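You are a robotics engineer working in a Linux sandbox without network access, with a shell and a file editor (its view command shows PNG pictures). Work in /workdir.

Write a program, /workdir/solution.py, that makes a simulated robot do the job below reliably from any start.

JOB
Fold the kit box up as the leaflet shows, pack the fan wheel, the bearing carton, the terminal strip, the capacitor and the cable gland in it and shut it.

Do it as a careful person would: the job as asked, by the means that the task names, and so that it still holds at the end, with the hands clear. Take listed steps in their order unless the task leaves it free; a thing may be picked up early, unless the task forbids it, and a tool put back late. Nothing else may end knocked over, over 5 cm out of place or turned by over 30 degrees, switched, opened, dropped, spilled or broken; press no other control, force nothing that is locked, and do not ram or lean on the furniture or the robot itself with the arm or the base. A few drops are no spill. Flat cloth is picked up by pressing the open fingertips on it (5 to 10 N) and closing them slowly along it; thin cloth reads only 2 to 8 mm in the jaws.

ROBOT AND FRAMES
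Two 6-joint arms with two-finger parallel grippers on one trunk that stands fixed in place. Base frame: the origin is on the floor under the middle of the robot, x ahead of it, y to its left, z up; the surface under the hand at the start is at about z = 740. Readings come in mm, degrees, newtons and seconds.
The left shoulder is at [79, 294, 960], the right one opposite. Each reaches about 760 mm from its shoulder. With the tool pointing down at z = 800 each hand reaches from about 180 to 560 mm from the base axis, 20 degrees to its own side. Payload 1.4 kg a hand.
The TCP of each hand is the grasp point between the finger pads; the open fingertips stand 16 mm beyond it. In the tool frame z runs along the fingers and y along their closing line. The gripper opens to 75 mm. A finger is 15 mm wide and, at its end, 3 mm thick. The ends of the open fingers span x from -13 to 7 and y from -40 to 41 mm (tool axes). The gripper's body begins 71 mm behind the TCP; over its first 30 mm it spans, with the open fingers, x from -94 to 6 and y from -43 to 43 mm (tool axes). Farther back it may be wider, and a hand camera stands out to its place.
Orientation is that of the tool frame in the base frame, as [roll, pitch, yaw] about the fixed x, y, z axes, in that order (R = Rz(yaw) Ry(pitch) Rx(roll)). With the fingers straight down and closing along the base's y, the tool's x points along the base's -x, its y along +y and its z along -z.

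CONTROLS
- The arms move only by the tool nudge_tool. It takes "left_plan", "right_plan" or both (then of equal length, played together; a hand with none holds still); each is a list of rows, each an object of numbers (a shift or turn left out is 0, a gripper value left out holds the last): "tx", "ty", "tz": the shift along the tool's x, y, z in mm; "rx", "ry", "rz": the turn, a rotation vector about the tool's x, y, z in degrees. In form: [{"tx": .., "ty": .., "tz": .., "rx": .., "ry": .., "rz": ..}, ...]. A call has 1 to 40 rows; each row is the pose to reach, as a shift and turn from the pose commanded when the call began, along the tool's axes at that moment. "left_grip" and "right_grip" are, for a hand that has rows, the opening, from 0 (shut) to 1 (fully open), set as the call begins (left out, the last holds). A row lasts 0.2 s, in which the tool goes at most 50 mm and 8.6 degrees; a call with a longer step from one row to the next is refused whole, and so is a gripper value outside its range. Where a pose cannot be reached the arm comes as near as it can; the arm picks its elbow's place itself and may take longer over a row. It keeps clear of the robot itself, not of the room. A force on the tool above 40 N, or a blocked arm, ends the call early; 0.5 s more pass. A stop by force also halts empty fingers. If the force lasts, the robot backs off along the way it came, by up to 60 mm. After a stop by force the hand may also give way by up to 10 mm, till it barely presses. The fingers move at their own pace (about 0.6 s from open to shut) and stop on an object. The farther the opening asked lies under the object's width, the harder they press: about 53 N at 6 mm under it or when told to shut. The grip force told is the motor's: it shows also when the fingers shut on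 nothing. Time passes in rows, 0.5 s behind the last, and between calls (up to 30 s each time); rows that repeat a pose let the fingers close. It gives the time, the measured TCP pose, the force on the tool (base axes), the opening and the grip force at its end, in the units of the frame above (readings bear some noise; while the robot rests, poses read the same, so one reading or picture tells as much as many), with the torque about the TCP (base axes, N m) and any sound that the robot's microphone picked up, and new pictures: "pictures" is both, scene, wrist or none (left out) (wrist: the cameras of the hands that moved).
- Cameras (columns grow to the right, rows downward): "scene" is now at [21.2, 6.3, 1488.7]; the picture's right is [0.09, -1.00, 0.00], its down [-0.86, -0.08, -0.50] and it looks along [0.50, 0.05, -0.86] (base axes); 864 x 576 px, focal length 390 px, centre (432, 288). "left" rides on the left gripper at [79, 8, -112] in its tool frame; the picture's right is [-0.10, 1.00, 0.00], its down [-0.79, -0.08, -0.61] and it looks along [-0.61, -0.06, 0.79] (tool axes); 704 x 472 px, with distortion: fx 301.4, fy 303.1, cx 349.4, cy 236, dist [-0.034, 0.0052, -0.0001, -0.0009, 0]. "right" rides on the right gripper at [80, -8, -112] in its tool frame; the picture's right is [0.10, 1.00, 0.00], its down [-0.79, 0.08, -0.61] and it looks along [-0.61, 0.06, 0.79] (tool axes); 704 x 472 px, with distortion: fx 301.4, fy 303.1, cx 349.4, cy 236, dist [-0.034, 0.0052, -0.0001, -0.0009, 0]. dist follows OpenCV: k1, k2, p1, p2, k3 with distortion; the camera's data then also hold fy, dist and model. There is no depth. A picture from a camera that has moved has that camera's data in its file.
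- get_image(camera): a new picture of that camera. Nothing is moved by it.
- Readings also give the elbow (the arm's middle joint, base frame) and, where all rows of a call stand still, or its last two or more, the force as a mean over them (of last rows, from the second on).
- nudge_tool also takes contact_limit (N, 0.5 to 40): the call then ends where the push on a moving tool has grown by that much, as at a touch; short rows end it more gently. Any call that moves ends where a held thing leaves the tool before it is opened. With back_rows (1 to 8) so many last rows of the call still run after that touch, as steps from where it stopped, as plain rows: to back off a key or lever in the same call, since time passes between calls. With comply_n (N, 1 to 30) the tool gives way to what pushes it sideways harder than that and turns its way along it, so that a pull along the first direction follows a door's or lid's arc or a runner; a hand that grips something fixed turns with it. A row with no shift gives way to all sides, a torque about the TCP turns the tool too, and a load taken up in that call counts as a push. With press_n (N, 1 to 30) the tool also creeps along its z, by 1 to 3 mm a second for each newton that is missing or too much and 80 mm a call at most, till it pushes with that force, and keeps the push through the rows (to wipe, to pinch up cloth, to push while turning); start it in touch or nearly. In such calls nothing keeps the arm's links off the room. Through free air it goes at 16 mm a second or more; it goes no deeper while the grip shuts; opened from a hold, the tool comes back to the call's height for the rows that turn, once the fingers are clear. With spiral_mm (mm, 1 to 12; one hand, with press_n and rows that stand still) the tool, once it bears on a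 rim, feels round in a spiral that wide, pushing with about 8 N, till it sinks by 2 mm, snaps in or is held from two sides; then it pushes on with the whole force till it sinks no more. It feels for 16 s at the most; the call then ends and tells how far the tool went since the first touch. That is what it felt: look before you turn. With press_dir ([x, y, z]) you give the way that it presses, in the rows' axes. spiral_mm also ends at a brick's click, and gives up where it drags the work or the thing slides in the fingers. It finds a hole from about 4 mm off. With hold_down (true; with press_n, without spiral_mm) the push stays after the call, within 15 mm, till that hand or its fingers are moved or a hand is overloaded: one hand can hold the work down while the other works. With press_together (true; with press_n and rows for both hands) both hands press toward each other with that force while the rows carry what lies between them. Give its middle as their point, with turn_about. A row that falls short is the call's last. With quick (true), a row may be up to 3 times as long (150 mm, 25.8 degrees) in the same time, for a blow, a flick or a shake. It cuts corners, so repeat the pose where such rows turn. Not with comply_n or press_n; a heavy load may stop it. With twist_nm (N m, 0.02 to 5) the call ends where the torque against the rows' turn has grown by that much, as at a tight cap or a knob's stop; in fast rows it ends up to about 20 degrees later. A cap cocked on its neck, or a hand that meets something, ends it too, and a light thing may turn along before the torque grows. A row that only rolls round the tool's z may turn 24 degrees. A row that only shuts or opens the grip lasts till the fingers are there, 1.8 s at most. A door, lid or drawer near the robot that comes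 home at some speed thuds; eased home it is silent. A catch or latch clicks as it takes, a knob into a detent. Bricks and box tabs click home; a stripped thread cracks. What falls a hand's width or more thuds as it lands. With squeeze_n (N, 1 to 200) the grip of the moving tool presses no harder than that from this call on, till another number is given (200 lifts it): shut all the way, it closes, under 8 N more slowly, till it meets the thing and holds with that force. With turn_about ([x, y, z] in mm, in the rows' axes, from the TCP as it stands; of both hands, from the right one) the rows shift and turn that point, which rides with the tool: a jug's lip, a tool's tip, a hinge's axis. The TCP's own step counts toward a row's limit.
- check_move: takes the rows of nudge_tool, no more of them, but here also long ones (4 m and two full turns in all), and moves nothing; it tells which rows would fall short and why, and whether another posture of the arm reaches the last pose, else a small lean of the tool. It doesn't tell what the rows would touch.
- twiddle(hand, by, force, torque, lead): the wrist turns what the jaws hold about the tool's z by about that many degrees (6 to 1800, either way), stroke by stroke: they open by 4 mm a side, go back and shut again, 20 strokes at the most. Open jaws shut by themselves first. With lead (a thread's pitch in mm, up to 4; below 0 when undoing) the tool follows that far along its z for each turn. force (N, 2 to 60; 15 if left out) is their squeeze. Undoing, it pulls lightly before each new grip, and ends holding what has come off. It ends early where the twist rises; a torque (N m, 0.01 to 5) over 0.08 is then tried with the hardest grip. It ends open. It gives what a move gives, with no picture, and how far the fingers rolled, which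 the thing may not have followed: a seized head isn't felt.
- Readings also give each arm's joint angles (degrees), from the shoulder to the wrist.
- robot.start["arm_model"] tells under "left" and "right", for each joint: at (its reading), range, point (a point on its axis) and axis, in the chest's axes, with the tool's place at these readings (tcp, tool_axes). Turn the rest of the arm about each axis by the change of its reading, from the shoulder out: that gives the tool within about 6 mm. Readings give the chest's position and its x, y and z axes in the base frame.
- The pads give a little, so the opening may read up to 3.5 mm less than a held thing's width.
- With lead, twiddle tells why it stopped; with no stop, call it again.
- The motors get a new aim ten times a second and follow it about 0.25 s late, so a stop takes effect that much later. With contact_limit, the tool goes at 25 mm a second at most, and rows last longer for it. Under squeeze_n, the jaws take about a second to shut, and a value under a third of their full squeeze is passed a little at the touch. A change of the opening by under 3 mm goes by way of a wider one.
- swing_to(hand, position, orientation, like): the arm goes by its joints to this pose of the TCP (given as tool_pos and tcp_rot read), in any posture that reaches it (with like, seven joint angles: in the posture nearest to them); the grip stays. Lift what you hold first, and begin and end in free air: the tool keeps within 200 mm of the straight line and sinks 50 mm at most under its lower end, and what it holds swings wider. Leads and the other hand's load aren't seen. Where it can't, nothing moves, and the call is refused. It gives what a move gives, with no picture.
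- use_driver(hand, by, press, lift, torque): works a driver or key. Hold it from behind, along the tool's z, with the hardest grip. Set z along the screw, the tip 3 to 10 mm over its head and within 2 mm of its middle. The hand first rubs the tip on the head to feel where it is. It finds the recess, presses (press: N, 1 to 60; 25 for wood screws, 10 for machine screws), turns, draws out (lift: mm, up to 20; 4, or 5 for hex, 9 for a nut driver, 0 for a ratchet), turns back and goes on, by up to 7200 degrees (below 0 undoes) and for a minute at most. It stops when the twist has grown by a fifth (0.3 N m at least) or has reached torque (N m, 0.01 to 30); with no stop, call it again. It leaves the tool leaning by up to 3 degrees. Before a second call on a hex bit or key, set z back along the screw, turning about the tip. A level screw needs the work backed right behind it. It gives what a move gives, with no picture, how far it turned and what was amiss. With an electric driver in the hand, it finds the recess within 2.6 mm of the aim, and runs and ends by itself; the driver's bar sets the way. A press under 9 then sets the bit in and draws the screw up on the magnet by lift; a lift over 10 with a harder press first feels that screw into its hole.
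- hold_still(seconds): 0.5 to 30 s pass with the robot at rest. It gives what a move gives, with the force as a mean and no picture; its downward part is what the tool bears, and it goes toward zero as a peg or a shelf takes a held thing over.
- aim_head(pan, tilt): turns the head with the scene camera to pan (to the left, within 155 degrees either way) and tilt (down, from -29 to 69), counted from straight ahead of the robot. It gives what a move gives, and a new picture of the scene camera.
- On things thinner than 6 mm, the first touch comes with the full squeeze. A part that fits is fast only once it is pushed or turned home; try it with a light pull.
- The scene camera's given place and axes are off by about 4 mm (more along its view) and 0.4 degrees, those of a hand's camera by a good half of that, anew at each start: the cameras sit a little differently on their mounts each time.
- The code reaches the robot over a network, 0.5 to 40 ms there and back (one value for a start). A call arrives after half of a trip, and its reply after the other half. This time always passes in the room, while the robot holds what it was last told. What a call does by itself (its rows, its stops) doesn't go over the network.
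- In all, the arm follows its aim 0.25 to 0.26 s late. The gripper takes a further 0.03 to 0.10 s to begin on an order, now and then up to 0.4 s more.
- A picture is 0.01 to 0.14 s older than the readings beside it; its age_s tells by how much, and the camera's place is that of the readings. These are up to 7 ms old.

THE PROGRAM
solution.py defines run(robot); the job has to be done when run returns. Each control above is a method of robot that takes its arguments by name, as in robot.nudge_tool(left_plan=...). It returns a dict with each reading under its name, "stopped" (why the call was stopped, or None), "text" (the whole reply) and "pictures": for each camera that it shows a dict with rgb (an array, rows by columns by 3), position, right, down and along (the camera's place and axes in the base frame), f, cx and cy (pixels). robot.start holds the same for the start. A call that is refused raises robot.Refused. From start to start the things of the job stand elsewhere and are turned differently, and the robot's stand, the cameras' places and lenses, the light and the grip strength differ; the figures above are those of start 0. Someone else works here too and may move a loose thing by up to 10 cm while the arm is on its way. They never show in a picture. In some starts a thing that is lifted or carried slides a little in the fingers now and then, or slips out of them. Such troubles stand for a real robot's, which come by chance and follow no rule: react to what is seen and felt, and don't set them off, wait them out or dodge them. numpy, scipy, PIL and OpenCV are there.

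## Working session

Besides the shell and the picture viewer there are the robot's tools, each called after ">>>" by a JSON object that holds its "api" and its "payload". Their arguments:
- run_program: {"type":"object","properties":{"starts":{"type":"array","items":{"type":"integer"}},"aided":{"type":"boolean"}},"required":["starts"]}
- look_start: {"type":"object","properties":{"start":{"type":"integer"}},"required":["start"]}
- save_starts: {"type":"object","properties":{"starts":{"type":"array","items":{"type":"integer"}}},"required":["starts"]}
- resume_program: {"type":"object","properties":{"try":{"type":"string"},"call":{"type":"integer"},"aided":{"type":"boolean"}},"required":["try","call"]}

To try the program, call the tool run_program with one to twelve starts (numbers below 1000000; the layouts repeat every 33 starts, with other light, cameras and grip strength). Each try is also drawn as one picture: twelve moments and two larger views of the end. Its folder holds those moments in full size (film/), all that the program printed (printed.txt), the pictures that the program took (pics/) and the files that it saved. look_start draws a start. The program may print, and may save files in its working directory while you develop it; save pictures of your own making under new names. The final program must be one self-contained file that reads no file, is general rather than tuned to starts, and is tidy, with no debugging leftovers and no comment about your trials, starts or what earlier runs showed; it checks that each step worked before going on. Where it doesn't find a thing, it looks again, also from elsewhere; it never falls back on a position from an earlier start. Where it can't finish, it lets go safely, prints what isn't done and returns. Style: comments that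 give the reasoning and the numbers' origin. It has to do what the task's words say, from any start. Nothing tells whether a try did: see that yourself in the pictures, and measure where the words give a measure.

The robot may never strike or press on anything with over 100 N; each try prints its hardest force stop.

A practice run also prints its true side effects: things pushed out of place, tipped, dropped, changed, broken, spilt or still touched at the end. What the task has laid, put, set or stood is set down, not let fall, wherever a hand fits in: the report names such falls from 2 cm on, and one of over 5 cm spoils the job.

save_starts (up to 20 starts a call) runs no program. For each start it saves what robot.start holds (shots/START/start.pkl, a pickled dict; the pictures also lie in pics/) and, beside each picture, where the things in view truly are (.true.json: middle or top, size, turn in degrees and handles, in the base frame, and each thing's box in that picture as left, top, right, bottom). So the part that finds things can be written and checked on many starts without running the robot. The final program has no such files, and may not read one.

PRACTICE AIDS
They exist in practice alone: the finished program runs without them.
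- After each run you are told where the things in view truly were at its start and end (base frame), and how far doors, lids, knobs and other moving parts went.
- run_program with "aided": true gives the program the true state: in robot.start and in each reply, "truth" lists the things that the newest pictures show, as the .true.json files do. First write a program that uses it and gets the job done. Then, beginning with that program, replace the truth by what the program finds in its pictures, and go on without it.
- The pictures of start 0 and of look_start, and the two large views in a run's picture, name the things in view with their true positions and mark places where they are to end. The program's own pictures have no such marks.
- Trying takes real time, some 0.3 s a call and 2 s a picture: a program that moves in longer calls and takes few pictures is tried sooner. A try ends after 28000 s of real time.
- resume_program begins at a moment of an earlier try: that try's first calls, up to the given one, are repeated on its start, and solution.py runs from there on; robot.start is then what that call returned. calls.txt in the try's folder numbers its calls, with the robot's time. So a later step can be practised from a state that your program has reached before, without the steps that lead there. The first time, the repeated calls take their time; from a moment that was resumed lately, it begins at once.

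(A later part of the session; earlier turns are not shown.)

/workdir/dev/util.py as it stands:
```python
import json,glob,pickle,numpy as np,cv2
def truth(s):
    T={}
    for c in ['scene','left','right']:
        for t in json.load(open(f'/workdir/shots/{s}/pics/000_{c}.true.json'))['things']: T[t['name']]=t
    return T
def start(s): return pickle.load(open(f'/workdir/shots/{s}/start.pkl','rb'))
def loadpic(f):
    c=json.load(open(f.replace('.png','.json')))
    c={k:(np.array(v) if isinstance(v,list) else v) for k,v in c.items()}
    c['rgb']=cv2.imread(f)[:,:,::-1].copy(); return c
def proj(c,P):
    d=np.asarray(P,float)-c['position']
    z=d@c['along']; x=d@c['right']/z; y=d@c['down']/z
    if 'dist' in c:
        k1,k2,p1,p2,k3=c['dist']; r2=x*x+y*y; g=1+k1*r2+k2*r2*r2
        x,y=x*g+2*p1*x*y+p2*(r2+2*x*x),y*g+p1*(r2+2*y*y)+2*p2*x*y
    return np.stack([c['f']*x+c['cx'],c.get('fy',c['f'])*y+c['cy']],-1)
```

```bash
cd /workdir; cat dev/rig.py dev/kin.py dev/steps_f.py
```

```text
import numpy as np, pickle, sys, os, warnings
warnings.filterwarnings('ignore')
sys.path.insert(0,'/workdir/dev')
from kin import *
from flatfit import boxpose, camT
np.set_printoptions(precision=1,suppress=True,linewidth=200)
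H=('left','right')
def rpy(R): return Rot.from_matrix(R).as_euler('xyz',degrees=True).tolist()
def rvec(R): return Rot.from_matrix(R).as_rotvec(degrees=True)
def unit(v): v=np.array(v,float); return v/np.linalg.norm(v)
def frame(z,x):
    z=unit(z); x=unit(np.array(x,float)-z*(z@np.array(x,float))); return np.c_[x,np.cross(z,x),z]
def tip(p,R,off=(0,0,16)): return T4(R,np.array(p,float)-R@np.array(off,float))
def interp(A,B,t): return T4(A[:3,:3]@rv(rvec(A[:3,:3].T@B[:3,:3])*t),A[:3,3]+t*(B[:3,3]-A[:3,3]))
class Rig:
    def __init__(s,robot,state=None):
        s.robot=robot; s.r=robot.start; s.n=0
        s.cmd={h:s.meas(h) for h in H}; s.B=np.eye(4); s.T={}
        if state:
            import glob
            s.__dict__.update(pickle.load(open(glob.glob('/workdir/runs/%s*/states/%d.pkl'%state)[0],'rb')))
        s.note(s.r)
    def save(s,name=''):
        pickle.dump({k:v for k,v in s.__dict__.items() if k not in('robot','r')},open(f'st{s.n}.pkl','wb')); print('== saved',name,'call',s.n)
    def key(s): return '%.1f_%d_%d'%(s.r['clock'],s.r['left_tool_pos'][0]/3*0,0)
    def keep(s):
        os.makedirs('states',exist_ok=True); pickle.dump({k:v for k,v in s.__dict__.items() if k not in('robot','r')},open(f'states/{s.n}.pkl','wb'))
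    def note(s,r):
        for t in r.get('truth') or []: s.T[t['name']]=t
    def call(s,name,**k):
        s.n+=1; r=getattr(s.robot,name)(**k); s.r={**s.r,'truth':None,'pictures':{},**r}; s.note(s.r)
        for c,p in s.r['pictures'].items(): pickle.dump(p,open(f'p{s.n:03d}_{c}.pkl','wb'))
        if name=='nudge_tool': pickle.dump((dict(s.cmd),{k:v for k,v in r.items() if k not in('pictures','text')}),open('log.pkl','ab'))
        if r.get('stopped'): print('STOP',s.n,s.r['stopped'])
        for l in r['text'].split('\n'):
            if l.split(':')[0] not in r or 'sound' in l or 'click' in l or 'out of reach' in l: print('  TXT',s.n,l[:200].replace('hand out of reach, approached as far as the arm can: ',''))
        return s.r
    def meas(s,h): return T4(Rot.from_euler('xyz',s.r[h+'_tcp_rot'],degrees=True).as_matrix(),s.r[h+'_tool_pos'])
    def swing(s,h,T,box=True):
        T=s.B@T if box else T
        s.call('swing_to',hand=h,position=T[:3,3].tolist(),orientation=rpy(T[:3,:3])); s.cmd[h]=T; s.keep()
    def park(s):
        for h,y in (('left',480),('right',-480)): s.swing(h,T4(DOWN,[300,y,980]),False)
    def move(s,left=None,right=None,speed=100,pics='none',**kw):
        paths={h:[s.cmd[h]]+[s.B@T for T in (p if isinstance(p,list) else [p])] for h,p in (('left',left),('right',right)) if p is not None}
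        n=max(len(p) for p in paths.values()); rows={h:[] for h in paths}
        for h,p in paths.items(): p+=[p[-1]]*(n-len(p))
        for i in range(n-1):
            k=max(1,*[int(np.ceil(max(np.linalg.norm(p[i+1][:3,3]-p[i][:3,3])/(speed*.2),np.linalg.norm(rvec(p[i][:3,:3].T@p[i+1][:3,:3]))/8))) for p in paths.values()])
            for h,p in paths.items(): rows[h]+=[interp(p[i],p[i+1],(j+1)/k) for j in range(k)]
        N=len(next(iter(rows.values())))
        for a in range(0,N,40):
            k=dict(kw)
            for h in rows:
                k[h+'_plan']=[]
                for T in rows[h][a:a+40]:
                    d=np.linalg.inv(s.cmd[h])@T; k[h+'_plan'].append(dict(zip(('tx','ty','tz','rx','ry','rz'),map(float,np.r_[d[:3,3],rvec(d[:3,:3])]))))
                s.cmd[h]=T
            s.call('nudge_tool',pictures=pics if a+40>=N else 'none',**k)
            if s.r['stopped']:
                for h in rows: s.cmd[h]=s.meas(h)
                s.keep(); return False
        s.keep(); return True
    def press(s,h,u,v,R,depth=25,z0=3,off=(0,0,16),**k):
        s.move(**{h:tip([u,v,z0+9],R,off)},**k); s.move(**{h:tip([u,v,z0-depth],R,off)},speed=30)
    def cur(s,h): return np.linalg.inv(s.B)@s.cmd[h]
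    def show(s,tag,hs=H,off=(0,0,16)):
        Bi=np.linalg.inv(s.B); o=np.r_[off,1]
        print(s.n,tag,*['| %s cmd %s got %s F %s'%(h[0],(Bi@s.cmd[h]@o)[:3],(Bi@s.meas(h)@o)[:3],s.B[:3,:3].T@s.r[h+'_ft_force']) for h in hs],s.angles() if s.r.get('pictures') else '')
    def angles(s):
        o=[]
        for t in s.r.get('truth') or []:
            if t['name']=='kit box': o.append('box(%d,%d,%d)'%(*t['centre'][:2],t['yaw']+90)+(' tilt%d'%t['tilt'] if t['tilt']>1 else ''))
            if 'now' in t and abs(t['now'])>1.5 and not any(w in t['name'] for w in getattr(s,'mute',())): o.append(''.join(w[0] for w in t['name'].split()[2:])+('=%.0f' if abs(t['now'])>9 else '=%.1f')%t['now'])
        return ' '.join(sorted(set(o)))
    def look(s,tag=''):
        s.call('get_image',camera='scene'); b=s.T['kit box']; s.B=T4(rv([0,0,b['yaw']+90]),b['centre'][:2]+[740]); print(s.n,tag,s.angles()); s.keep()
    def wait(s,t): s.call('hold_still',seconds=t); s.keep()
    def got(s,h,off=(0,0,16)): return (np.linalg.inv(s.B)@s.meas(h)@np.r_[off,1])[:3]
    def up(s,h,dz=70,**k):
        T=s.cur(h).copy(); T[:3,3]=(np.linalg.inv(s.B)@s.meas(h))[:3,3]; T2=T.copy(); T2[2,3]+=dz; s.move(**{h:[T,T2]},**k)
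sind=lambda a:np.sin(np.radians(a)); cosd=lambda a:np.cos(np.radians(a))
SG={'left':1,'right':-1}; OTHER={'left':'right','right':'left'}
def FA(sg,tilt=0): return frame([0,-sg*sind(tilt),-cosd(tilt)],[-1,0,0])
def FB(sg,lean=25,tilt=0): return rv([0,tilt,0])@frame([0,-sg*sind(lean),-cosd(lean)],[0,sg,0])
def rows(g,h,Ts):
    o=[]
    for T in Ts:
        d=np.linalg.inv(g.cmd[h])@g.B@T; o.append(dict(zip(('tx','ty','tz','rx','ry','rz'),map(float,np.r_[d[:3,3],rvec(d[:3,:3])]))))
    return o

from util import start as _st
_m=_st(3)['arm_model']; CH={h:Chain(_m[h],np.array([0,0,960.])) for h in H}
KJ=np.array([80,80,80,10,10,10.])
def loaded(g,h,T,F,off=(0,0,16)):
    """command (box frame) that leaves the tool at T while it exerts F at the point off"""
    W=g.B@T; q,e=CH[h].ik(W,np.array(g.r[h+'_joint angles'])[J]); A,P,ax=CH[h].fk(q,True)
    tau=(np.cross(ax,(A@np.r_[off,1])[:3]-P)@(g.B[:3,:3]@F[:3])+ax@(g.B[:3,:3]@F[3:]))/1000
    return T@np.linalg.inv(A)@CH[h].fk(q+np.degrees(tau/KJ))
def fmove(g,left=None,right=None,speed=40,df=3,dr=5,**kw):
    """waypoints (T,F): actual tool pose and the force it exerts"""
    if not hasattr(g,'aim'): g.aim={}
    paths={}
    for h,p in (('left',left),('right',right)):
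        if p is None: continue
        p=[(T,np.r_[F,0,0,0][:6].astype(float)) for T,F in p]
        a=g.aim.get(h)
        first=(np.linalg.inv(g.B)@a[0],a[1]) if a and len(a[1])==6 and np.allclose(a[2],g.cmd[h]) else (g.cur(h),np.zeros(6))
        paths[h]=[first]+p
    n=max(map(len,paths.values())); out={h:[] for h in paths}
    for p in paths.values(): p+=[p[-1]]*(n-len(p))
    for i in range(n-1):
        k=max(1,*[int(np.ceil(max(np.linalg.norm(p[i+1][0][:3,3]-p[i][0][:3,3])/(speed*.2),np.linalg.norm((p[i+1][1]-p[i][1])*[1,1,1,.012,.012,.012])/df,np.linalg.norm(rvec(p[i][0][:3,:3].T@p[i+1][0][:3,:3]))/dr))) for p in paths.values()])
        for h,p in paths.items(): out[h]+=[loaded(g,h,interp(p[i][0],p[i+1][0],t),p[i][1]*(1-t)+p[i+1][1]*t) for t in np.arange(1,k+1)/k]
    ok=g.move(**out,speed=240,**kw)
    for h,p in paths.items(): g.aim[h]=(g.B@p[-1][0],p[-1][1],g.cmd[h].copy() if ok else np.eye(4))
    g.keep(); return ok
def fshow(g,tag,h,off=(0,0,16)):
    T=np.linalg.inv(g.B)@g.aim[h][0]; M=np.linalg.inv(g.B)@g.meas(h)
    print(g.n,tag,h[0],'aim',(T@np.r_[off,1])[:3],'got',g.got(h,off),'rot',rvec(M[:3,:3]@T[:3,:3].T),'F',-g.B[:3,:3].T@g.r[h+'_ft_force'],'jaw',g.r[h+'_grip_width'],g.r[h+'_grip_force'],g.angles() if g.r.get('pictures') else '')
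import numpy as np
from scipy.spatial.transform import Rotation as Rot
def rv(v): return Rot.from_rotvec(v,degrees=True).as_matrix()
def T4(R=None,p=None):
    T=np.eye(4)
    if R is not None: T[:3,:3]=R
    if p is not None: T[:3,3]=p
    return T
DOWN=np.diag([-1.,1,-1])
J=[0,1,3,4,5,6]
class Chain:
    def __init__(s,m,chest):
        s.q0=np.array(m['at'])[J]; s.rng=np.array(m['range'])[J]
        s.pt=np.array(m['point'])[J]+chest; ax=np.array(m['axis'])[J]; s.ax=ax/np.linalg.norm(ax,axis=1)[:,None]
        s.T0=T4(Rot.from_matrix(np.array(m['tool_axes']).T).as_matrix(),np.array(m['tcp'])+chest)
    def fk(s,q,full=False):
        T=np.eye(4); P=[];A=[]
        for i in range(6):
            P.append(T[:3,:3]@s.pt[i]+T[:3,3]); a=s.ax[i]; A.append(T[:3,:3]@a)
            th=np.radians(q[i]-s.q0[i]); K=np.array([[0,-a[2],a[1]],[a[2],0,-a[0]],[-a[1],a[0],0]])
            R=np.eye(3)+np.sin(th)*K+(1-np.cos(th))*K@K
            T=T@T4(R,s.pt[i]-R@s.pt[i])
        T=T@s.T0
        return (T,np.array(P),np.array(A)) if full else T
    def ik(s,T,q=None):
        q=s.q0.copy() if q is None else np.array(q,float)
        for _ in range(60):
            F,P,A=s.fk(q,True)
            e=np.r_[T[:3,3]-F[:3,3],200*Rot.from_matrix(T[:3,:3]@F[:3,:3].T).as_rotvec()]
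            if np.abs(e).max()<.05: break
            Jm=np.vstack([np.cross(A,F[:3,3]-P).T,200*A.T])
            d=np.degrees(np.linalg.solve(Jm.T@Jm+100*np.eye(6),Jm.T@e))
            q=np.clip(q+d*min(1,25/np.abs(d).max()),s.rng[:,0],s.rng[:,1])
        return q,np.linalg.norm(e)
from rig import *
Z=(0,0,0)
def shifted(T,d): T=T.copy(); T[:3,3]+=d; return T
def aim(g,h): 
    a=getattr(g,'aim',{}).get(h); return np.linalg.inv(g.B)@a[0] if a and np.allclose(a[2],g.cmd[h]) else g.cur(h)
def rise(g,h,z=85):
    T=aim(g,h); fmove(g,**{h:[(T,Z)]},speed=60); fmove(g,**{h:[(shifted(T,[0,0,z-(T@[0,0,16,1])[2]]),Z)]},speed=150)
def yawclip(g,h,p,x,lim=100):
    P=(g.B@np.r_[p,1])[:2]; x=g.B[:2,:2]@np.array(x)[:2]
    d=np.degrees(np.arctan2(SG[h]*300-P[1],60-P[0])); a=(np.degrees(np.arctan2(x[1],x[0]))-d+180)%360-180
    a=d+np.clip(a,-lim,lim); return np.r_[g.B[:2,:2].T@[cosd(a),sind(a)],0]
def fhold(g,h,u,v,R=None,F=(0,0,-20),grip=.8):
    R=FB(SG[h]) if R is None else R
    fmove(g,**{h:[(tip([u,v,80],R),Z),(tip([u,v,12],R),Z)],h+'_grip':grip},speed=150); T=tip([u,v,3],R)
    fmove(g,**{h:[(T,(0,0,-2)),(T,F)]},speed=25); return T
def side(g,h):
    sg=SG[h]; o=OTHER[h]
    def W(v,z,t,fh=0,fz=0): return (tip([0,sg*v,z],FA(sg,t)),(0,-sg*fh,fz))
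    def A(a,r,t,fh,fz,w=3): return W(111.5+r*cosd(a)+w*sind(a),1.5+r*sind(a)-w*cosd(a),t,fh,fz)
    def go(*pts,**k): fmove(g,**{h:list(pts)},**k)
    go(W(170,85,0),speed=200,**{h+'_grip':0}); fhold(g,o,0,-sg*30,F=(0,sg*3,-22))
    go(W(170,12,3),speed=150); go(W(168,0,3,0,-2),W(159,0,3,3,-2),W(158,0,3,9.5,-5),speed=25); fshow(g,'pre',h)
    go(W(158,6,3,9.5,1.5),W(157,12,3,9.5,1.5),W(153,22,3,9.5,-.5),W(146,32,3,9,-2.5),speed=25,pics='scene'); fshow(g,'lift',h)
    go(W(150,30,3),W(170,30,3),W(170,10,15),speed=100); g.look('rest')
    go(W(168,1,15,0,-1),W(160,1,15,3,-1),W(156,8,15,7,1.5),W(145,22,15,6.5,0),W(132,29,15,5,0),A(90,31,15,5,0),speed=40,pics='scene'); fshow(g,'90',h)
    go(*[A(a,31,15,f*sind(a),f*cosd(a)) for a,f in ((105,5.5),(120,6),(132,7),(142,10))],pics='scene'); fshow(g,'over',h); g.wait(15)
    go(*[A(a,31,15,f*sind(a),f*cosd(a)) for a,f in ((120,3),(100,1))],W(135,35,15),W(135,85,5),speed=80); g.look('side')
def ear(g,h,e,top=140,t=5):
    sg=SG[h]
    def P(a,f=0,z=22,r=32):
        d=np.array([e*cosd(a),-sg*sind(a),0]); lean=20; p=np.array([e*63.2,sg*111.5,z])+r*d
        b=max(a,10); x=yawclip(g,h,p,[-e*cosd(b),sg*sind(b)])
        return tip(p,frame(-x*sind(lean)-[0,0,cosd(lean)],x)),f*np.array([-e*sind(a+10),-sg*cosd(a+10),0])
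    def go(*pts,**k): fmove(g,**{h:list(pts)},**k)
    g.swing(h,P(-60,0,85)[0]); go(P(-60),speed=120,**{h+'_grip':0})
    go(*[P(a,np.interp(a,[-30,10],[0,2.3])) for a in np.linspace(-60,top,20)[1:]],speed=60,pics='scene'); fshow(g,'over',h); g.wait(t)
    go(*[P(a,np.interp(a,[100,top],[0,2.3])) for a in np.linspace(top,55,9)[1:]],P(55,0,85),speed=80); g.look('ear')
def upright(g,h,t=5):
    sg=SG[h]
    def W(v,z,fh=0): return (tip([0,sg*v,z],FA(sg,10)),(0,-sg*fh,0))
    g.swing(h,W(140,85)[0]); fmove(g,**{h:[W(140,32)]},speed=150); fmove(g,**{h:[W(115,32,1),W(114,32,4)]},pics='scene'); fshow(g,'upright',h); g.wait(t)
    fmove(g,**{h:[W(140,32),W(140,85)]},speed=120); g.look('upright')
def front(g,h='right'):
    sg=SG[h]; o=OTHER[h]; V=sg*30
    def W(u,z,t,fh=0,fz=0,v=V): return tip([u,v,z],FB(sg,22,-t)),(fh,0,fz)
    def go(*pts,**k): fmove(g,**{h:list(pts)},**k)
    g.swing(h,W(-178,90,0)[0]); H0=fhold(g,o,15,-sg*35,F=(-4,0,-22))
    for t,top in ((0,18),(12,60)):
        go(W(-175,12,t),speed=150,**{h+'_grip':0}); go(W(-172,1,t,0,-2),W(-165,1,t,3,-2),W(-164,1,t,8.5,-5),speed=25); fshow(g,'pre',h)
        go(W(-164,6,t,8.5,1),W(-164,18,t,8.5,1),speed=25,pics='scene'); fshow(g,'lift',h)
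        if top>20: go(W(-158,30,t,7,2),W(-150,45,t,6,1),W(-128,66,t,5,1,sg*45),speed=25,pics='scene'); fshow(g,'lift',h)
        go(W(-160,top,t),W(-178,top,t),speed=100); g.look('rest')
```

```bash
cd /workdir; cat dev/s2.py dev/s3.py
```

```text
from steps_f import Z,shifted,aim,rise,yawclip,fhold
from rig import *
UP=np.array([0,0,1.])
def ang(g,n): return g.T['kit box '+n]['now']
class Hinge:
    def __init__(s,g,h,p,e,lam=None):
        s.g=g; s.h=h; s.p=np.r_[p,0.]; s.e=np.r_[unit(e),0]; x=np.cross(s.e,UP)
        P=(g.B@np.r_[s.p,1])[:2]; d=np.array([60,SG[h]*300])-P if lam is None else np.array([0,SG[h]])
        s.x=x*np.sign((g.B[:2,:2]@x[:2])@d); s.dr=0; s.lam=lam or 0
    def y(s,rho): return s.e*cosd(rho)+UP*sind(rho)
    def R(s,rho):
        z=s.e*sind(rho)-UP*cosd(rho); return frame(z*cosd(s.lam)-s.x*sind(s.lam),s.x)
    def W(s,d,z,rho,G,N=0,share=1,fe=0):
        y=s.y(rho+s.dr); c=s.p+s.e*d+UP*z+y*G/2; F=-N*UP+fe*s.e
        return tip(c,s.R(rho+s.dr)),np.r_[F,np.cross(y*G/2*(1-2*share),F)]
    def C(s,d,z,rho,fe=0,fz=0,M=0,G=0):
        y=s.y(rho+s.dr); c=s.p+s.e*d+UP*z-y*G/2; F=fz*UP+fe*s.e
        return tip(c,s.R(rho+s.dr)),np.r_[F,np.cross(y*G/2,F)+M*np.cross(s.e,UP)]
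    def A(s,th,r,rho=None,fe=0,fz=0,M=0,G=0,w=0):
        return s.C(r*cosd(th)+w*sind(th),1.5+r*sind(th)-w*cosd(th),th-90 if rho is None else rho,fe,fz,M,G)
    def state(s):
        g=s.g; M=np.linalg.inv(g.B)@g.meas(s.h); z=M[:3,2]; rho=np.degrees(np.arctan2(z@s.e,-z[2])); G=g.r[s.h+'_grip_width']
        c=(M@[0,0,16,1])[:3]-s.p; i=c-s.y(rho)*G/2; o=c+s.y(rho)*G/2
        return rho,G,np.array([i@s.e,i[2]]),np.array([o@s.e,o[2]])
    def show(s,tag):
        g=s.g; rho,G,i,o=s.state(); F=-g.B[:3,:3].T@g.r[s.h+'_ft_force']
        print(g.n,tag,'rho %.0f G %.1f S %.0f'%(rho,G,g.r[s.h+'_grip_force']),*(['in',i] if G>5 else []),'out',o,'F',np.array([F@s.e,F[2]]),g.angles() if g.r.get('pictures') else '')
    def go(s,*pts,grip=None,tag=None,**k):
        if grip is not None: k[s.h+'_grip']=grip/75
        if tag: k.setdefault('pics','scene')
        ok=fmove(s.g,**{s.h:list(pts)},**k)
        if tag: s.show(tag)
        return ok
def pinch_up(K,L,top=19,S=22,N=25,t=2):
    g=K.g; K.dr=0
    K.go(K.C(L+7,12,-7,G=75),grip=75,speed=150)
    K.go(K.C(L+7,0,-7,0,-2,G=75),K.C(L-1,0,-7,-4,-2,G=75),speed=15); K.p=K.p+K.e*(K.state()[3][0]-(L-2.8)); d=K.state()[3][0]-75
    K.go(K.W(d,3,-2,75,6,.4,-4),K.W(d,3,-2,75,N,.5,-4),speed=25,df=4); K.dr=K.state()[0]+2
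    K.go(K.W(d,3,-2,75,N,.75,-6),grip=0,squeeze_n=8)
    K.go(K.W(d,3,-2,75,N,.8,-6),K.W(d,3,-2,75,N,1,-6),K.W(d,3,1,75,N,1,-6),grip=0,squeeze_n=17,dr=2,tag='sq')
    K.go(K.W(d,3,top,71,N,1,-5),grip=0,squeeze_n=S,dr=2,tag='roll'); ok=K.state()[3][0]>.45*L; g.wait(t)
    K.go(K.W(d,3,top,71,4),grip=75,squeeze_n=200,df=8); K.dr=0
    K.go(K.C(L-30,35,10),K.C(L+5,35,-10),speed=120,dr=8)
    return ok
def side(g,h):
    sg=SG[h]; o=OTHER[h]; K=Hinge(g,h,(0,sg*111.5),(0,sg))
    g.swing(h,K.W(-24,70,0,75)[0]); g.swing(o,tip([15,-sg*70,90],FB(-sg,28))); fhold(g,o,15,-sg*70,FB(-sg,28),F=(0,sg*3,-20),grip=.7)
    for i in range(4):
        if not pinch_up(K,45): continue
        K.go(K.C(60,35,-10),K.C(56,12,-27),grip=0,speed=100,dr=8)
        K.go(K.C(52,1,-27,0,-1.5),speed=15)
        K.go(K.C(43,1,-27,-3,-1),K.C(42,1,-27,-6.5,-1),K.C(38,12,-27,-7,2),K.A(50,34,-25,-5.5,2,w=3),speed=30,tag='50')
        if K.state()[3][0]>12: break
        K.go(K.C(20,45,-10),K.C(52,45,-10),speed=100)
    A=lambda a,f,r=31: K.A(a,r,-15,-f*sind(a),f*cosd(a),w=3)
    K.go(A(75,5),A(90,5),A(105,5.5),A(120,6,28),A(135,7.5,26),A(153,13,26),tag='over'); g.wait(10)
    K.go(A(120,3),A(100,1),K.C(25,35,-15),K.C(25,85,-5),speed=80); g.look('side'); assert ang(g,h+' side')>75
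def ear(g,h,e,t=5):
    top=146 if e<0 else 137
    sg=SG[h]
    def P(a,f=0,z=14,r=33):
        d=np.array([e*cosd(a),-sg*sind(a),0]); N=lambda a:np.array([-e*sind(a),-sg*cosd(a),0]); b=max(a,0); n=N(b)
        p=np.array([e*63.2,sg*111.5,z])+r*d-N(a)*(6.5 if e>0 else 4.5)
        x=N(45+b*.7) if e>0 else yawclip(g,h,p,[-e*cosd(b),sg*sind(b)],108)
        lean=np.interp(b,[0,70],[15,4] if e>0 else [27,13])
        return tip(p,frame(n*sind(lean)-UP*cosd(lean),x)),f*N(a)
    def go(*pts,**k): fmove(g,**{h:list(pts)},**k)
    g.swing(h,P(-35,0,85,40)[0]); go(P(-35,r=40),speed=120,**{h+'_grip':0})
    go(*[P(a,np.interp(a,[-15,10],[0,1.6])) for a in np.linspace(-30,top,15)],speed=60,dr=8,pics='scene'); fshow(g,'ear',h); g.wait(t)
    go(*[P(a,np.interp(a,[100,top],[0,1.6])) for a in np.linspace(top,70,7)[1:]],P(70,0,85),speed=100,dr=8)
def upright(g,h,t=2):
    K=Hinge(g,h,(0,SG[h]*111.5),(0,SG[h]))
    g.swing(h,K.C(30,85,-10)[0]); K.go(K.C(30,32,-10),K.C(6,32,-10,-.5),K.C(0,32,-10,-1.5),speed=80); g.wait(t)
    K.go(K.C(30,32,-10),K.C(30,85,-10),speed=120); g.look('upright')
def slide(g,h,x,y,th,u=0,v=0,N=14):
    sg=SG[h]; R=FB(sg,10); g.swing(h,tip([u,v,90],R)); T=fhold(g,h,u,v,R,F=(0,0,-N),grip=1)
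    M0=np.linalg.inv(g.B)@g.meas(h); D=np.linalg.inv(g.B)@T4(rv([0,0,th]),[x,y,740]); T2=D@T
    d=unit((T2-T)[:3,3]); fmove(g,**{h:[(T,.4*N*d-N*UP),(T2,.45*N*d-N*UP)]},speed=60,pics='scene'); fshow(g,'slide',h)
    T3=np.linalg.inv(g.B)@g.meas(h); fmove(g,**{h:[(T3,Z),(shifted(T3,[0,0,80]),Z)]},speed=100); g.look('slid')
def drag(g,h,x,y,th):
    K=Hinge(g,h,(0,SG[h]*111.5),(0,SG[h])); g.swing(h,K.C(2,85,0)[0]); K.go(K.C(2,20,0),grip=35,speed=120); K.go(K.C(2,20,0),grip=0)
    D=np.linalg.inv(g.B)@T4(rv([0,0,th]),[x,y,740]); T=D@K.C(0,21,0)[0]; K.go((T,Z),speed=80); K.go((T,Z),grip=30); K.go((shifted(T,[0,0,70]),Z),speed=150); g.look('dragged')
def chain(b,a,s,w=0):
    m=(a+b)/2; return 45.1*cosd(b)+6.9*cosd(m)+s*cosd(a)+w*sind(a),1.5+45.1*sind(b)+6.9*sind(m)+s*sind(a)-w*cosd(a)
def lift_front(g,h='right'):
    sg=SG[h]; o=OTHER[h]; K=Hinge(g,h,(-66.5,sg*30),(-1,0),22); G=35
    g.swing(h,K.C(108,90,0)[0]); g.swing(o,tip([15,-sg*35,90],FB(-sg))); fhold(g,o,15,-sg*35,F=(-4,0,-25))
    good=0
    for i in range(5):
        t,top=((0,36),(-4,58))[good]; F=11.5
        K.go(K.C(110,12,t),speed=150,grip=0); K.go(K.C(106,1,t,0,-2),K.C(98.5,1,t,-3,-2),K.C(97.5,1,t,-6,-4),speed=20); K.show('pre')
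        d=K.state()[3][0]-3
        P=lambda z,F,fz: K.C(d-97.5+np.sqrt(97.5**2-z*z),z,t,-F,fz)
        K.go(P(1,F,-4),P(6,F,1),P(20,F,0),P(36,F-1,-1),*([P(top,8,0)] if top>40 else []),speed=25,tag='lift')
        ok=K.state()[3][0]>np.sqrt(d*d-top*top)-18; good+=ok
        if ok: g.wait(2)
        K.go(K.C(96,top,t),K.C(112,top,t),speed=100); g.look('rest')
        if good==2: break
    assert good==2
    t=-22
    K.go(K.C(106,12,t,G=G),speed=100,grip=G); K.go(K.C(100,3,t,G=G),K.C(92,3,t,-4,0,G=G),K.C(84,22,t,-6,2,G=G),K.C(*chain(45,62,22,1.5),t,-5,2,G=G),speed=30,tag='62')
    K.go(K.C(*chain(58,78,18,1.5),t,-5,-1,G=G),tag='78')
    K.go(K.C(*chain(58,78,18),-12,-4,0),grip=0,speed=80,pics='both',tag='pinch'); rise(g,o); g.swing(o,tip([0,-sg*170,110],FB(-sg)))
    K.lam=30
    K.go(K.C(*chain(35,100,18),10,0,-6,250),tag='100'); K.go(K.C(*chain(15,128,18),38,0,-9,330),pics='both',tag='128'); g.wait(5)
    K.go(K.C(*chain(25,85,18),-5),tag='back'); K.go(K.C(*chain(25,85,18),-5),grip=30); K.go(K.C(55,110,-5),speed=120); g.look('prefold')
from s2 import *
def about(p,w): 
    R=rv(w); p=np.array(p,float); return T4(R,p-R@p)
def tip_tray(g,e,h='left',top=45,t0=10,t=3):
    """hold the front (e=-1) or back (e=1) wall down and tip the tray over it"""
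    sg=SG[h]; o=OTHER[h]; K=Hinge(g,h,(-e*25,sg*111.5),(0,sg)); R=FB(-sg,25)
    P=lambda z: about([-e*25,0,20],[0,-e*t0,0])@K.C(2,z,0)[0]
    g.swing(h,P(85)); g.swing(o,tip([e*82,-sg*30,90],R)); fhold(g,o,e*82,-sg*30,R,F=(0,0,-22),grip=0)
    K.go((P(20),Z),grip=35,speed=120); K.go((P(20),Z),grip=0)
    A=lambda a,f: (about([e*66.5,0,1.5],[0,e*a,0])@P(20),f*np.array([e*sind(a+12),0,cosd(a+12)]))
    K.go(A(5,2),A(15,3.5),*[A(a,3.5) for a in np.linspace(25,top,4)],speed=80,tag='tipped'); g.wait(t)
    K.go(*[A(a,2) for a in np.linspace(top,top*.6,3)],speed=80); rise(g,o,100)
    K.go(*[A(a,0) for a in np.linspace(top*.5,0,4)],speed=80); K.go(A(0,0),grip=30); K.go((P(90),Z),speed=150); g.look('down')
def front(g,h='right',V=25):
    sg=SG[h]; o=OTHER[h]; K=Hinge(g,h,(-66.5,sg*V),(-1,0),22); G=48
    g.swing(h,K.C(108,90,0)[0]); g.swing(o,tip([36,-sg*35,90],FB(-sg,27))); fhold(g,o,36,-sg*35,FB(-sg,27),F=(-2,0,-23),grip=.15)
    K.go(K.C(108,22,-12),speed=150,grip=0)
    K.go(K.C(92,24,-12,-2),K.C(82,40,-12,-5,2),K.C(63,62,-8,-5,1),K.C(37,79,0,-4.5,0),speed=40,tag='60')
    def Q(T,r=33,f=9,b=88):
        dd,z=chain(b,b+T,r,1.5); a=b+T+min(0,(60-T)*.3)
        return K.C(dd+3*max(0,cosd(T)),z,0,-f*sind(a),f*cosd(a),G=-G)
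    K.go(K.C(13,81,0,-4.5,-1,G=-G),Q(15,f=5),Q(25,f=8),grip=G,tag='25')
    K.go(Q(45),Q(65),Q(90),Q(110),Q(128,36),tag='128')
    K.go(K.C(-27,18,0,4,-8,G=-G),K.C(-25,11,0,6,-8,G=-G),tag='low')
    K.go(K.C(-4,11,0,0,-2),grip=0,speed=60,tag='shut',pics='both'); g.wait(1); K.show('w')
    K.go(K.C(-4,12,0),grip=35,tag='open'); rise(g,o); g.swing(o,tip([0,-sg*170,110],FB(-sg))); K.go(K.C(-3.5,75,0),speed=120); g.look('front')
```

```bash
cd /workdir; cat dev/s4.py dev/lidk.py dev/v.py; cat solution.py
```

```text
from s3 import *
from lidk import wing,flap,lidf
def tip_back(g,h='left',top=42,t=3,goal=(375,0,0)):
    sg=SG[h]; o=OTHER[h]; K=Hinge(g,h,(0,sg*111.5),(0,sg)); R=FB(-sg,27)
    P=lambda z,t=20: about([-10,0,20],[0,-t,0])@shifted(K.C(2,z,0)[0],[-10,0,0])
    g.swing(h,P(85)); K.go((P(20),Z),grip=35,speed=120); K.go((P(20),Z),grip=0)
    T=np.linalg.inv(g.B)@T4(rv([0,0,goal[2]]),[*goal[:2],740])@P(21); K.go((T,Z),speed=80); g.look('moved')
    g.swing(o,tip([84,-sg*20,90],R)); fhold(g,o,84,-sg*20,R,F=(0,0,-24),grip=0); fshow(g,'holder',o)
    A=lambda a,f: (about([66.5,0,1.5],[0,a,0])@P(20,20+a*.1),f*np.array([sind(a+12),0,cosd(a+12)]))
    K.go(A(5,2),A(15,4),*[A(a,4.5) for a in np.linspace(25,top,4)],speed=80,tag='tipped'); g.wait(t)
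    K.go(*[A(a,2) for a in np.linspace(top,top*.6,3)],speed=80); rise(g,o,100)
    K.go(*[A(a,0) for a in np.linspace(top*.5,0,4)],speed=80)
    K.go(A(0,0),grip=30,squeeze_n=200); K.go((P(90),Z),speed=150); g.look('down')
def hold_tray(g,o,v=62,u=-22,G=12):
    sg=SG[o]; R=FB(sg,28); g.swing(o,tip([u,sg*v,90],R)); fhold(g,o,u,sg*v,R,F=(0,0,-25),grip=G/75)
def away(g,h): g.swing(h,tip([-20,SG[h]*230,120],FB(SG[h])))
def F(x,fn,fh): return fn*lidf(0,x)[2]+fh*lidf(0,x)[1]
def go(g,h,Ts,tag=None,grip=None,**k):
    if grip is not None: k[h+'_grip']=grip/75
    if tag: k.setdefault('pics','scene')
    fmove(g,**{h:[T if isinstance(T,tuple) else (T,Z) for T in Ts]},**k)
    if tag: fshow(g,tag,h)
def lidnow(g): b=ang(g,'back wall'); return b,b+ang(g,'lid')
def grip_wing(g,h,gam,th0,S):
    sg=SG[h]; b,l=lidnow(g); L,hh,n=lidf(b,l); tilt=about(L+sg*127*np.array([0,1,0])+82*hh,sg*th0*hh); W0=lambda back: tilt@wing(sg,b,l,0,gam,s=82,back=back)
    g.swing(h,W0(55)); go(g,h,[W0(55)],grip=50); go(g,h,[W0(0)],speed=80); go(g,h,[W0(0)],grip=0,squeeze_n=S,tag='grip'); return b,l
def raise_lid(g,h='right'):
    sg=SG[h]; o=OTHER[h]; hold_tray(g,o,0,0,50); b,l=grip_wing(g,h,90,28,8); W=lambda b,l,th=24,**k: wing(sg,b,l,th,np.interp(l,[20,90],[90,70]),s=82,**k)
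    go(g,h,[(W(min(x,90),x),F(x,3,2)) for x in np.linspace(l,96,6)[1:]],speed=80,dr=7,tag='up'); g.wait(8)
    go(g,h,[(W(75,78),F(78,1.5,0)),W(54,57)],speed=80,dr=7); go(g,h,[W(54,57)],grip=30); go(g,h,[W(54,57,back=55)],speed=120); away(g,h); rise(g,o,100); away(g,o); g.look('raised')
def twist(g,h,top=152,t=8,gam=48):
    sg=SG[h]; o=OTHER[h]; hold_tray(g,o); b,l=grip_wing(g,h,gam,38,200); W=lambda *a,**k: wing(sg,*a,gam,s=82,**k)
    go(g,h,[W(b+x*(74-b),l+x*(86-l),38+x*62) for x in np.linspace(0,1,7)[1:]],speed=80,dr=7,tag='100'); g.look()
    go(g,h,[W(74,86,a) for a in np.linspace(100,top,6)[1:]],speed=80,dr=7,tag='twist'); g.wait(t)
    go(g,h,[W(70,80,a) for a in np.linspace(top,88,5)[1:]]+[W(54,60,88)],speed=80,dr=7,tag='back')
    go(g,h,[W(54,60,88)],grip=30); go(g,h,[W(54,60,88,back=60)],speed=120)
    away(g,h); rise(g,o,100); away(g,o); g.look('wing')
def flapfold(g,h='right',top=108,t=8,gam=50,v=45):
    sg=SG[h]; o=OTHER[h]; b,l=lidnow(g); hold_tray(g,o); P=lambda b,l,th,back=0: flap(sg,b,l,th,gam,v=v,back=back)
    L,hh,n=lidf(b,l); P0=lambda back: about(L+139*hh,[0,-36,0])@flap(sg,b,l,0,gam,v=v,r0=16,back=back)
    g.swing(h,P0(45)); go(g,h,[P0(45)],grip=50); go(g,h,[P0(0)],speed=80); go(g,h,[P0(0)],grip=0,tag='grip')
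    go(g,h,[P(b,l,x) for x in np.linspace(36,top,7)[1:]],speed=80,dr=7,tag='flap',pics='both'); g.wait(t)
    go(g,h,[P(b,l,85),P(b,l,62)],speed=80,dr=7); go(g,h,[P(b,l,62)],grip=30); go(g,h,[P(b,l,62,50)],speed=120)
    away(g,h); rise(g,o,100); away(g,o); g.look('flap')
from rig import *
V=np.array([0,1.,0])
def lidf(b,l):
    return np.array([66.5+45.2*cosd(b),0,1.5+45.2*sind(b)]),np.array([cosd(l),0,sind(l)]),np.array([-sind(l),0,cosd(l)])
def wing(sg,b,l,th,gam,s=88,r0=20,back=0):
    L,h,n=lidf(b,l); r=cosd(th)*sg*V+sind(th)*n; d=cosd(gam)*h+sind(gam)*r
    return tip(L+sg*107*V+s*h+r0*r+back*d,frame(-d,cosd(gam)*r-sind(gam)*h))
def flap(sg,b,l,th,gam,v=70,r0=14,back=0,fl=1):
    L,h,n=lidf(b,l); r=cosd(th)*h+sind(th)*n; d=cosd(gam)*sg*V+sind(gam)*r
    return tip(L+122.9*h+sg*v*V+r0*r+back*d,frame(-d,fl*(sind(gam)*sg*V-cosd(gam)*r)))
def margin(h,Ts,B):
    C=CH[h]; q=C.q0; out=[]
    for T in Ts:
        q,e=C.ik(B@T,q); m=np.minimum(q-C.rng[:,0],C.rng[:,1]-q); m[2]=min(m[2],165-q[2])
        out.append((-e if e>1 else m.min(),m.argmin(),q))
    return out
if __name__=='__main__':
    print(CH['right'].rng.T)
    for xc,yc,yaw in ((340,0,0),(380,0,0),(340,-60,0),(380,-60,0),(360,0,20)):
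      B=T4(rv([0,0,yaw]),[xc,yc,740])
      for l in (80,95,110):
        o=[]
        for gam in (35,45,55,65):
            ths=[90,75,60,45,30,15,0]; a=margin('right',[wing(-1,90,l,t,gam) for t in ths],B); ths2=list(range(90,171,5)); c=margin('right',[wing(-1,90,l,t,gam) for t in ths2],B)
            lo=next((ths[i-1] if i else None for i,x in enumerate(a) if x[0]<4),0); hi=next(((ths2[i-1] if i else None,int(x[1])) for i,x in enumerate(c) if x[0]<4),170)
            o.append((gam,lo,hi))
        print(xc,yc,yaw,l,*o)
#!/usr/bin/env python3
"""v.py RUN spec...   spec = NNNc (c in s,l,r) or a-b:c ; montage to pics/a.png"""
import sys,glob,cv2,numpy as np,os
run=sorted(glob.glob(f'/workdir/runs/{sys.argv[1]}*'))[-1]
N={'s':'scene','l':'left','r':'right'}; fs=[]; W=int(os.environ.get('W',470)); C=int(os.environ.get('C',3))
for a in sys.argv[2:]:
    if '-' in a:
        lo,hi=map(int,a[:-1].split('-')); fs+=[f for i in range(lo,hi+1) for f in glob.glob(f'{run}/p{i:03d}_{N[a[-1]]}.pkl')]
    else: fs+=glob.glob(f'{run}/p{int(a[:-1]):03d}_{N[a[-1]]}.pkl')
ims=[]
for f in fs:
    im=__import__('pickle').load(open(f,'rb'))['rgb'][:,:,::-1].copy()
    if 'scene' in f:
        x0,y0,w=map(int,os.environ.get('CROP','260,130,345').split(',')); im=im[y0:y0+w*2//3,x0:x0+w]
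    else: im=im[::-1,::-1]
    im=cv2.resize(im,(W,W*2//3),interpolation=cv2.INTER_CUBIC if im.shape[1]<W else cv2.INTER_AREA); im=(255*(im/255)**.8).astype('uint8')
    cv2.putText(im,os.path.basename(f)[1:6],(4,18),0,.6,(0,0,255),2); ims.append(im)
while len(ims)%C and len(ims)>C: ims.append(ims[0]*0)
cv2.imwrite('/workdir/pics/a.png',np.vstack([np.hstack(ims[i:i+C]) for i in range(0,len(ims),C)]))
import sys; sys.path.insert(0,'/workdir/dev')
from s4 import *
def run(robot):
    g=Rig(robot,('060',161)); g.mute=('side','ear','front','inner','top'); g.look('resumed')
    assert ang(g,'back wall')>12
    g.swing('right',tip([60,-220,100],FB(-1,40))); raise_lid(g); twist(g,'left'); twist(g,'right'); flapfold(g)
```

View /workdir/start0/pics/000_scene.png

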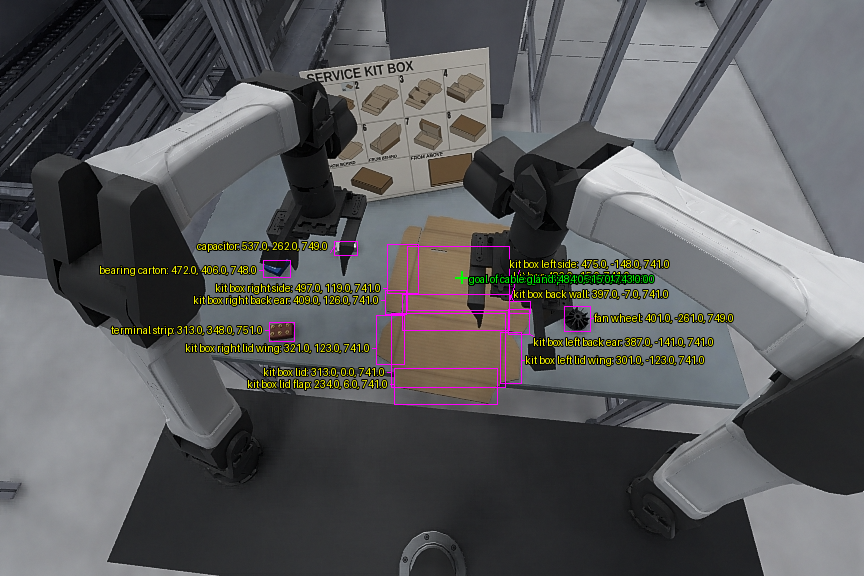

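```bash
cd /workdir; ls pics | head -80; ls runs/064_start2 runs/064_start2/film; cat runs/064_start2/printed.txt | tail -30
```

```text
a.png
b.png
mont.png
runs/064_start2:
calls.txt
film
film.png
log.pkl
p162_scene.pkl
p170_scene.pkl
p171_scene.pkl
p180_scene.pkl
pics
printed.txt
solution.py
states

runs/064_start2/film:
00_304s.png
01_304s.png
02_304s.png
03_304s.png
04_318s.png
05_318s.png
06_322s.png
07_322s.png
08_339s.png
09_340s.png
10_340s.png
11_345s.png
162 resumed box(384,15,0) bw=14
170 grip r aim [ 189.9 -127.    32.4] got [ 189.5 -129.4   31.2] rot [-0.1 -0.3 -0. ] F [0.5 0.6 0. ] jaw 7.1 6.3 box(384,15,0) bw=13 rlw=13
171 up r aim [  49.8 -125.3  127.4] got [  56.  -130.6  124.2] rot [ 0.   1.9 -2.5] F [-5.4  0.4  1.1] jaw 3.7 10.5 box(378,14,-5) bw=79 l=7.8 rlw=26
180 raised box(379,14,-5) rlw=13
Traceback (most recent call last):
  File "solution.py", line 6, in run
    g.swing('right',tip([60,-220,100],FB(-1,40))); raise_lid(g); twist(g,'left'); twist(g,'right'); flapfold(g)
                                                                 ~~~~~^^^^^^^^^^
  File "/workdir/dev/s4.py", line 32, in twist
    sg=SG[h]; o=OTHER[h]; hold_tray(g,o); b,l=grip_wing(g,h,gam,38,200); W=lambda *a,**k: wing(sg,*a,gam,s=82,**k)
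                                              ~~~~~~~~~^^^^^^^^^^^^^^^^
  File "/workdir/dev/s4.py", line 26, in grip_wing
    g.swing(h,W0(55)); go(g,h,[W0(55)],grip=50); go(g,h,[W0(0)],speed=80); go(g,h,[W0(0)],grip=0,squeeze_n=S,tag='grip'); return b,l
    ~~~~~~~^^^^^^^^^^
  File "/workdir/dev/rig.py", line 41, in swing
    s.call('swing_to',hand=h,position=T[:3,3].tolist(),orientation=rpy(T[:3,:3])); s.cmd[h]=T; s.keep()
    ~~~~~~^^^^^^^^^^^^^^^^^^^^^^^^^^^^^^^^^^^^^^^^^^^^^^^^^^^^^^^^^^^^^^^^^^^^^^^
  File "/workdir/dev/rig.py", line 31, in call
    s.n+=1; r=getattr(s.robot,name)(**k); s.r={**s.r,'truth':None,'pictures':{},**r}; s.note(s.r)
              ~~~~~~~~~~~~~~~~~~~~~^^^^^
Refused: it found no way there; nothing moved
```

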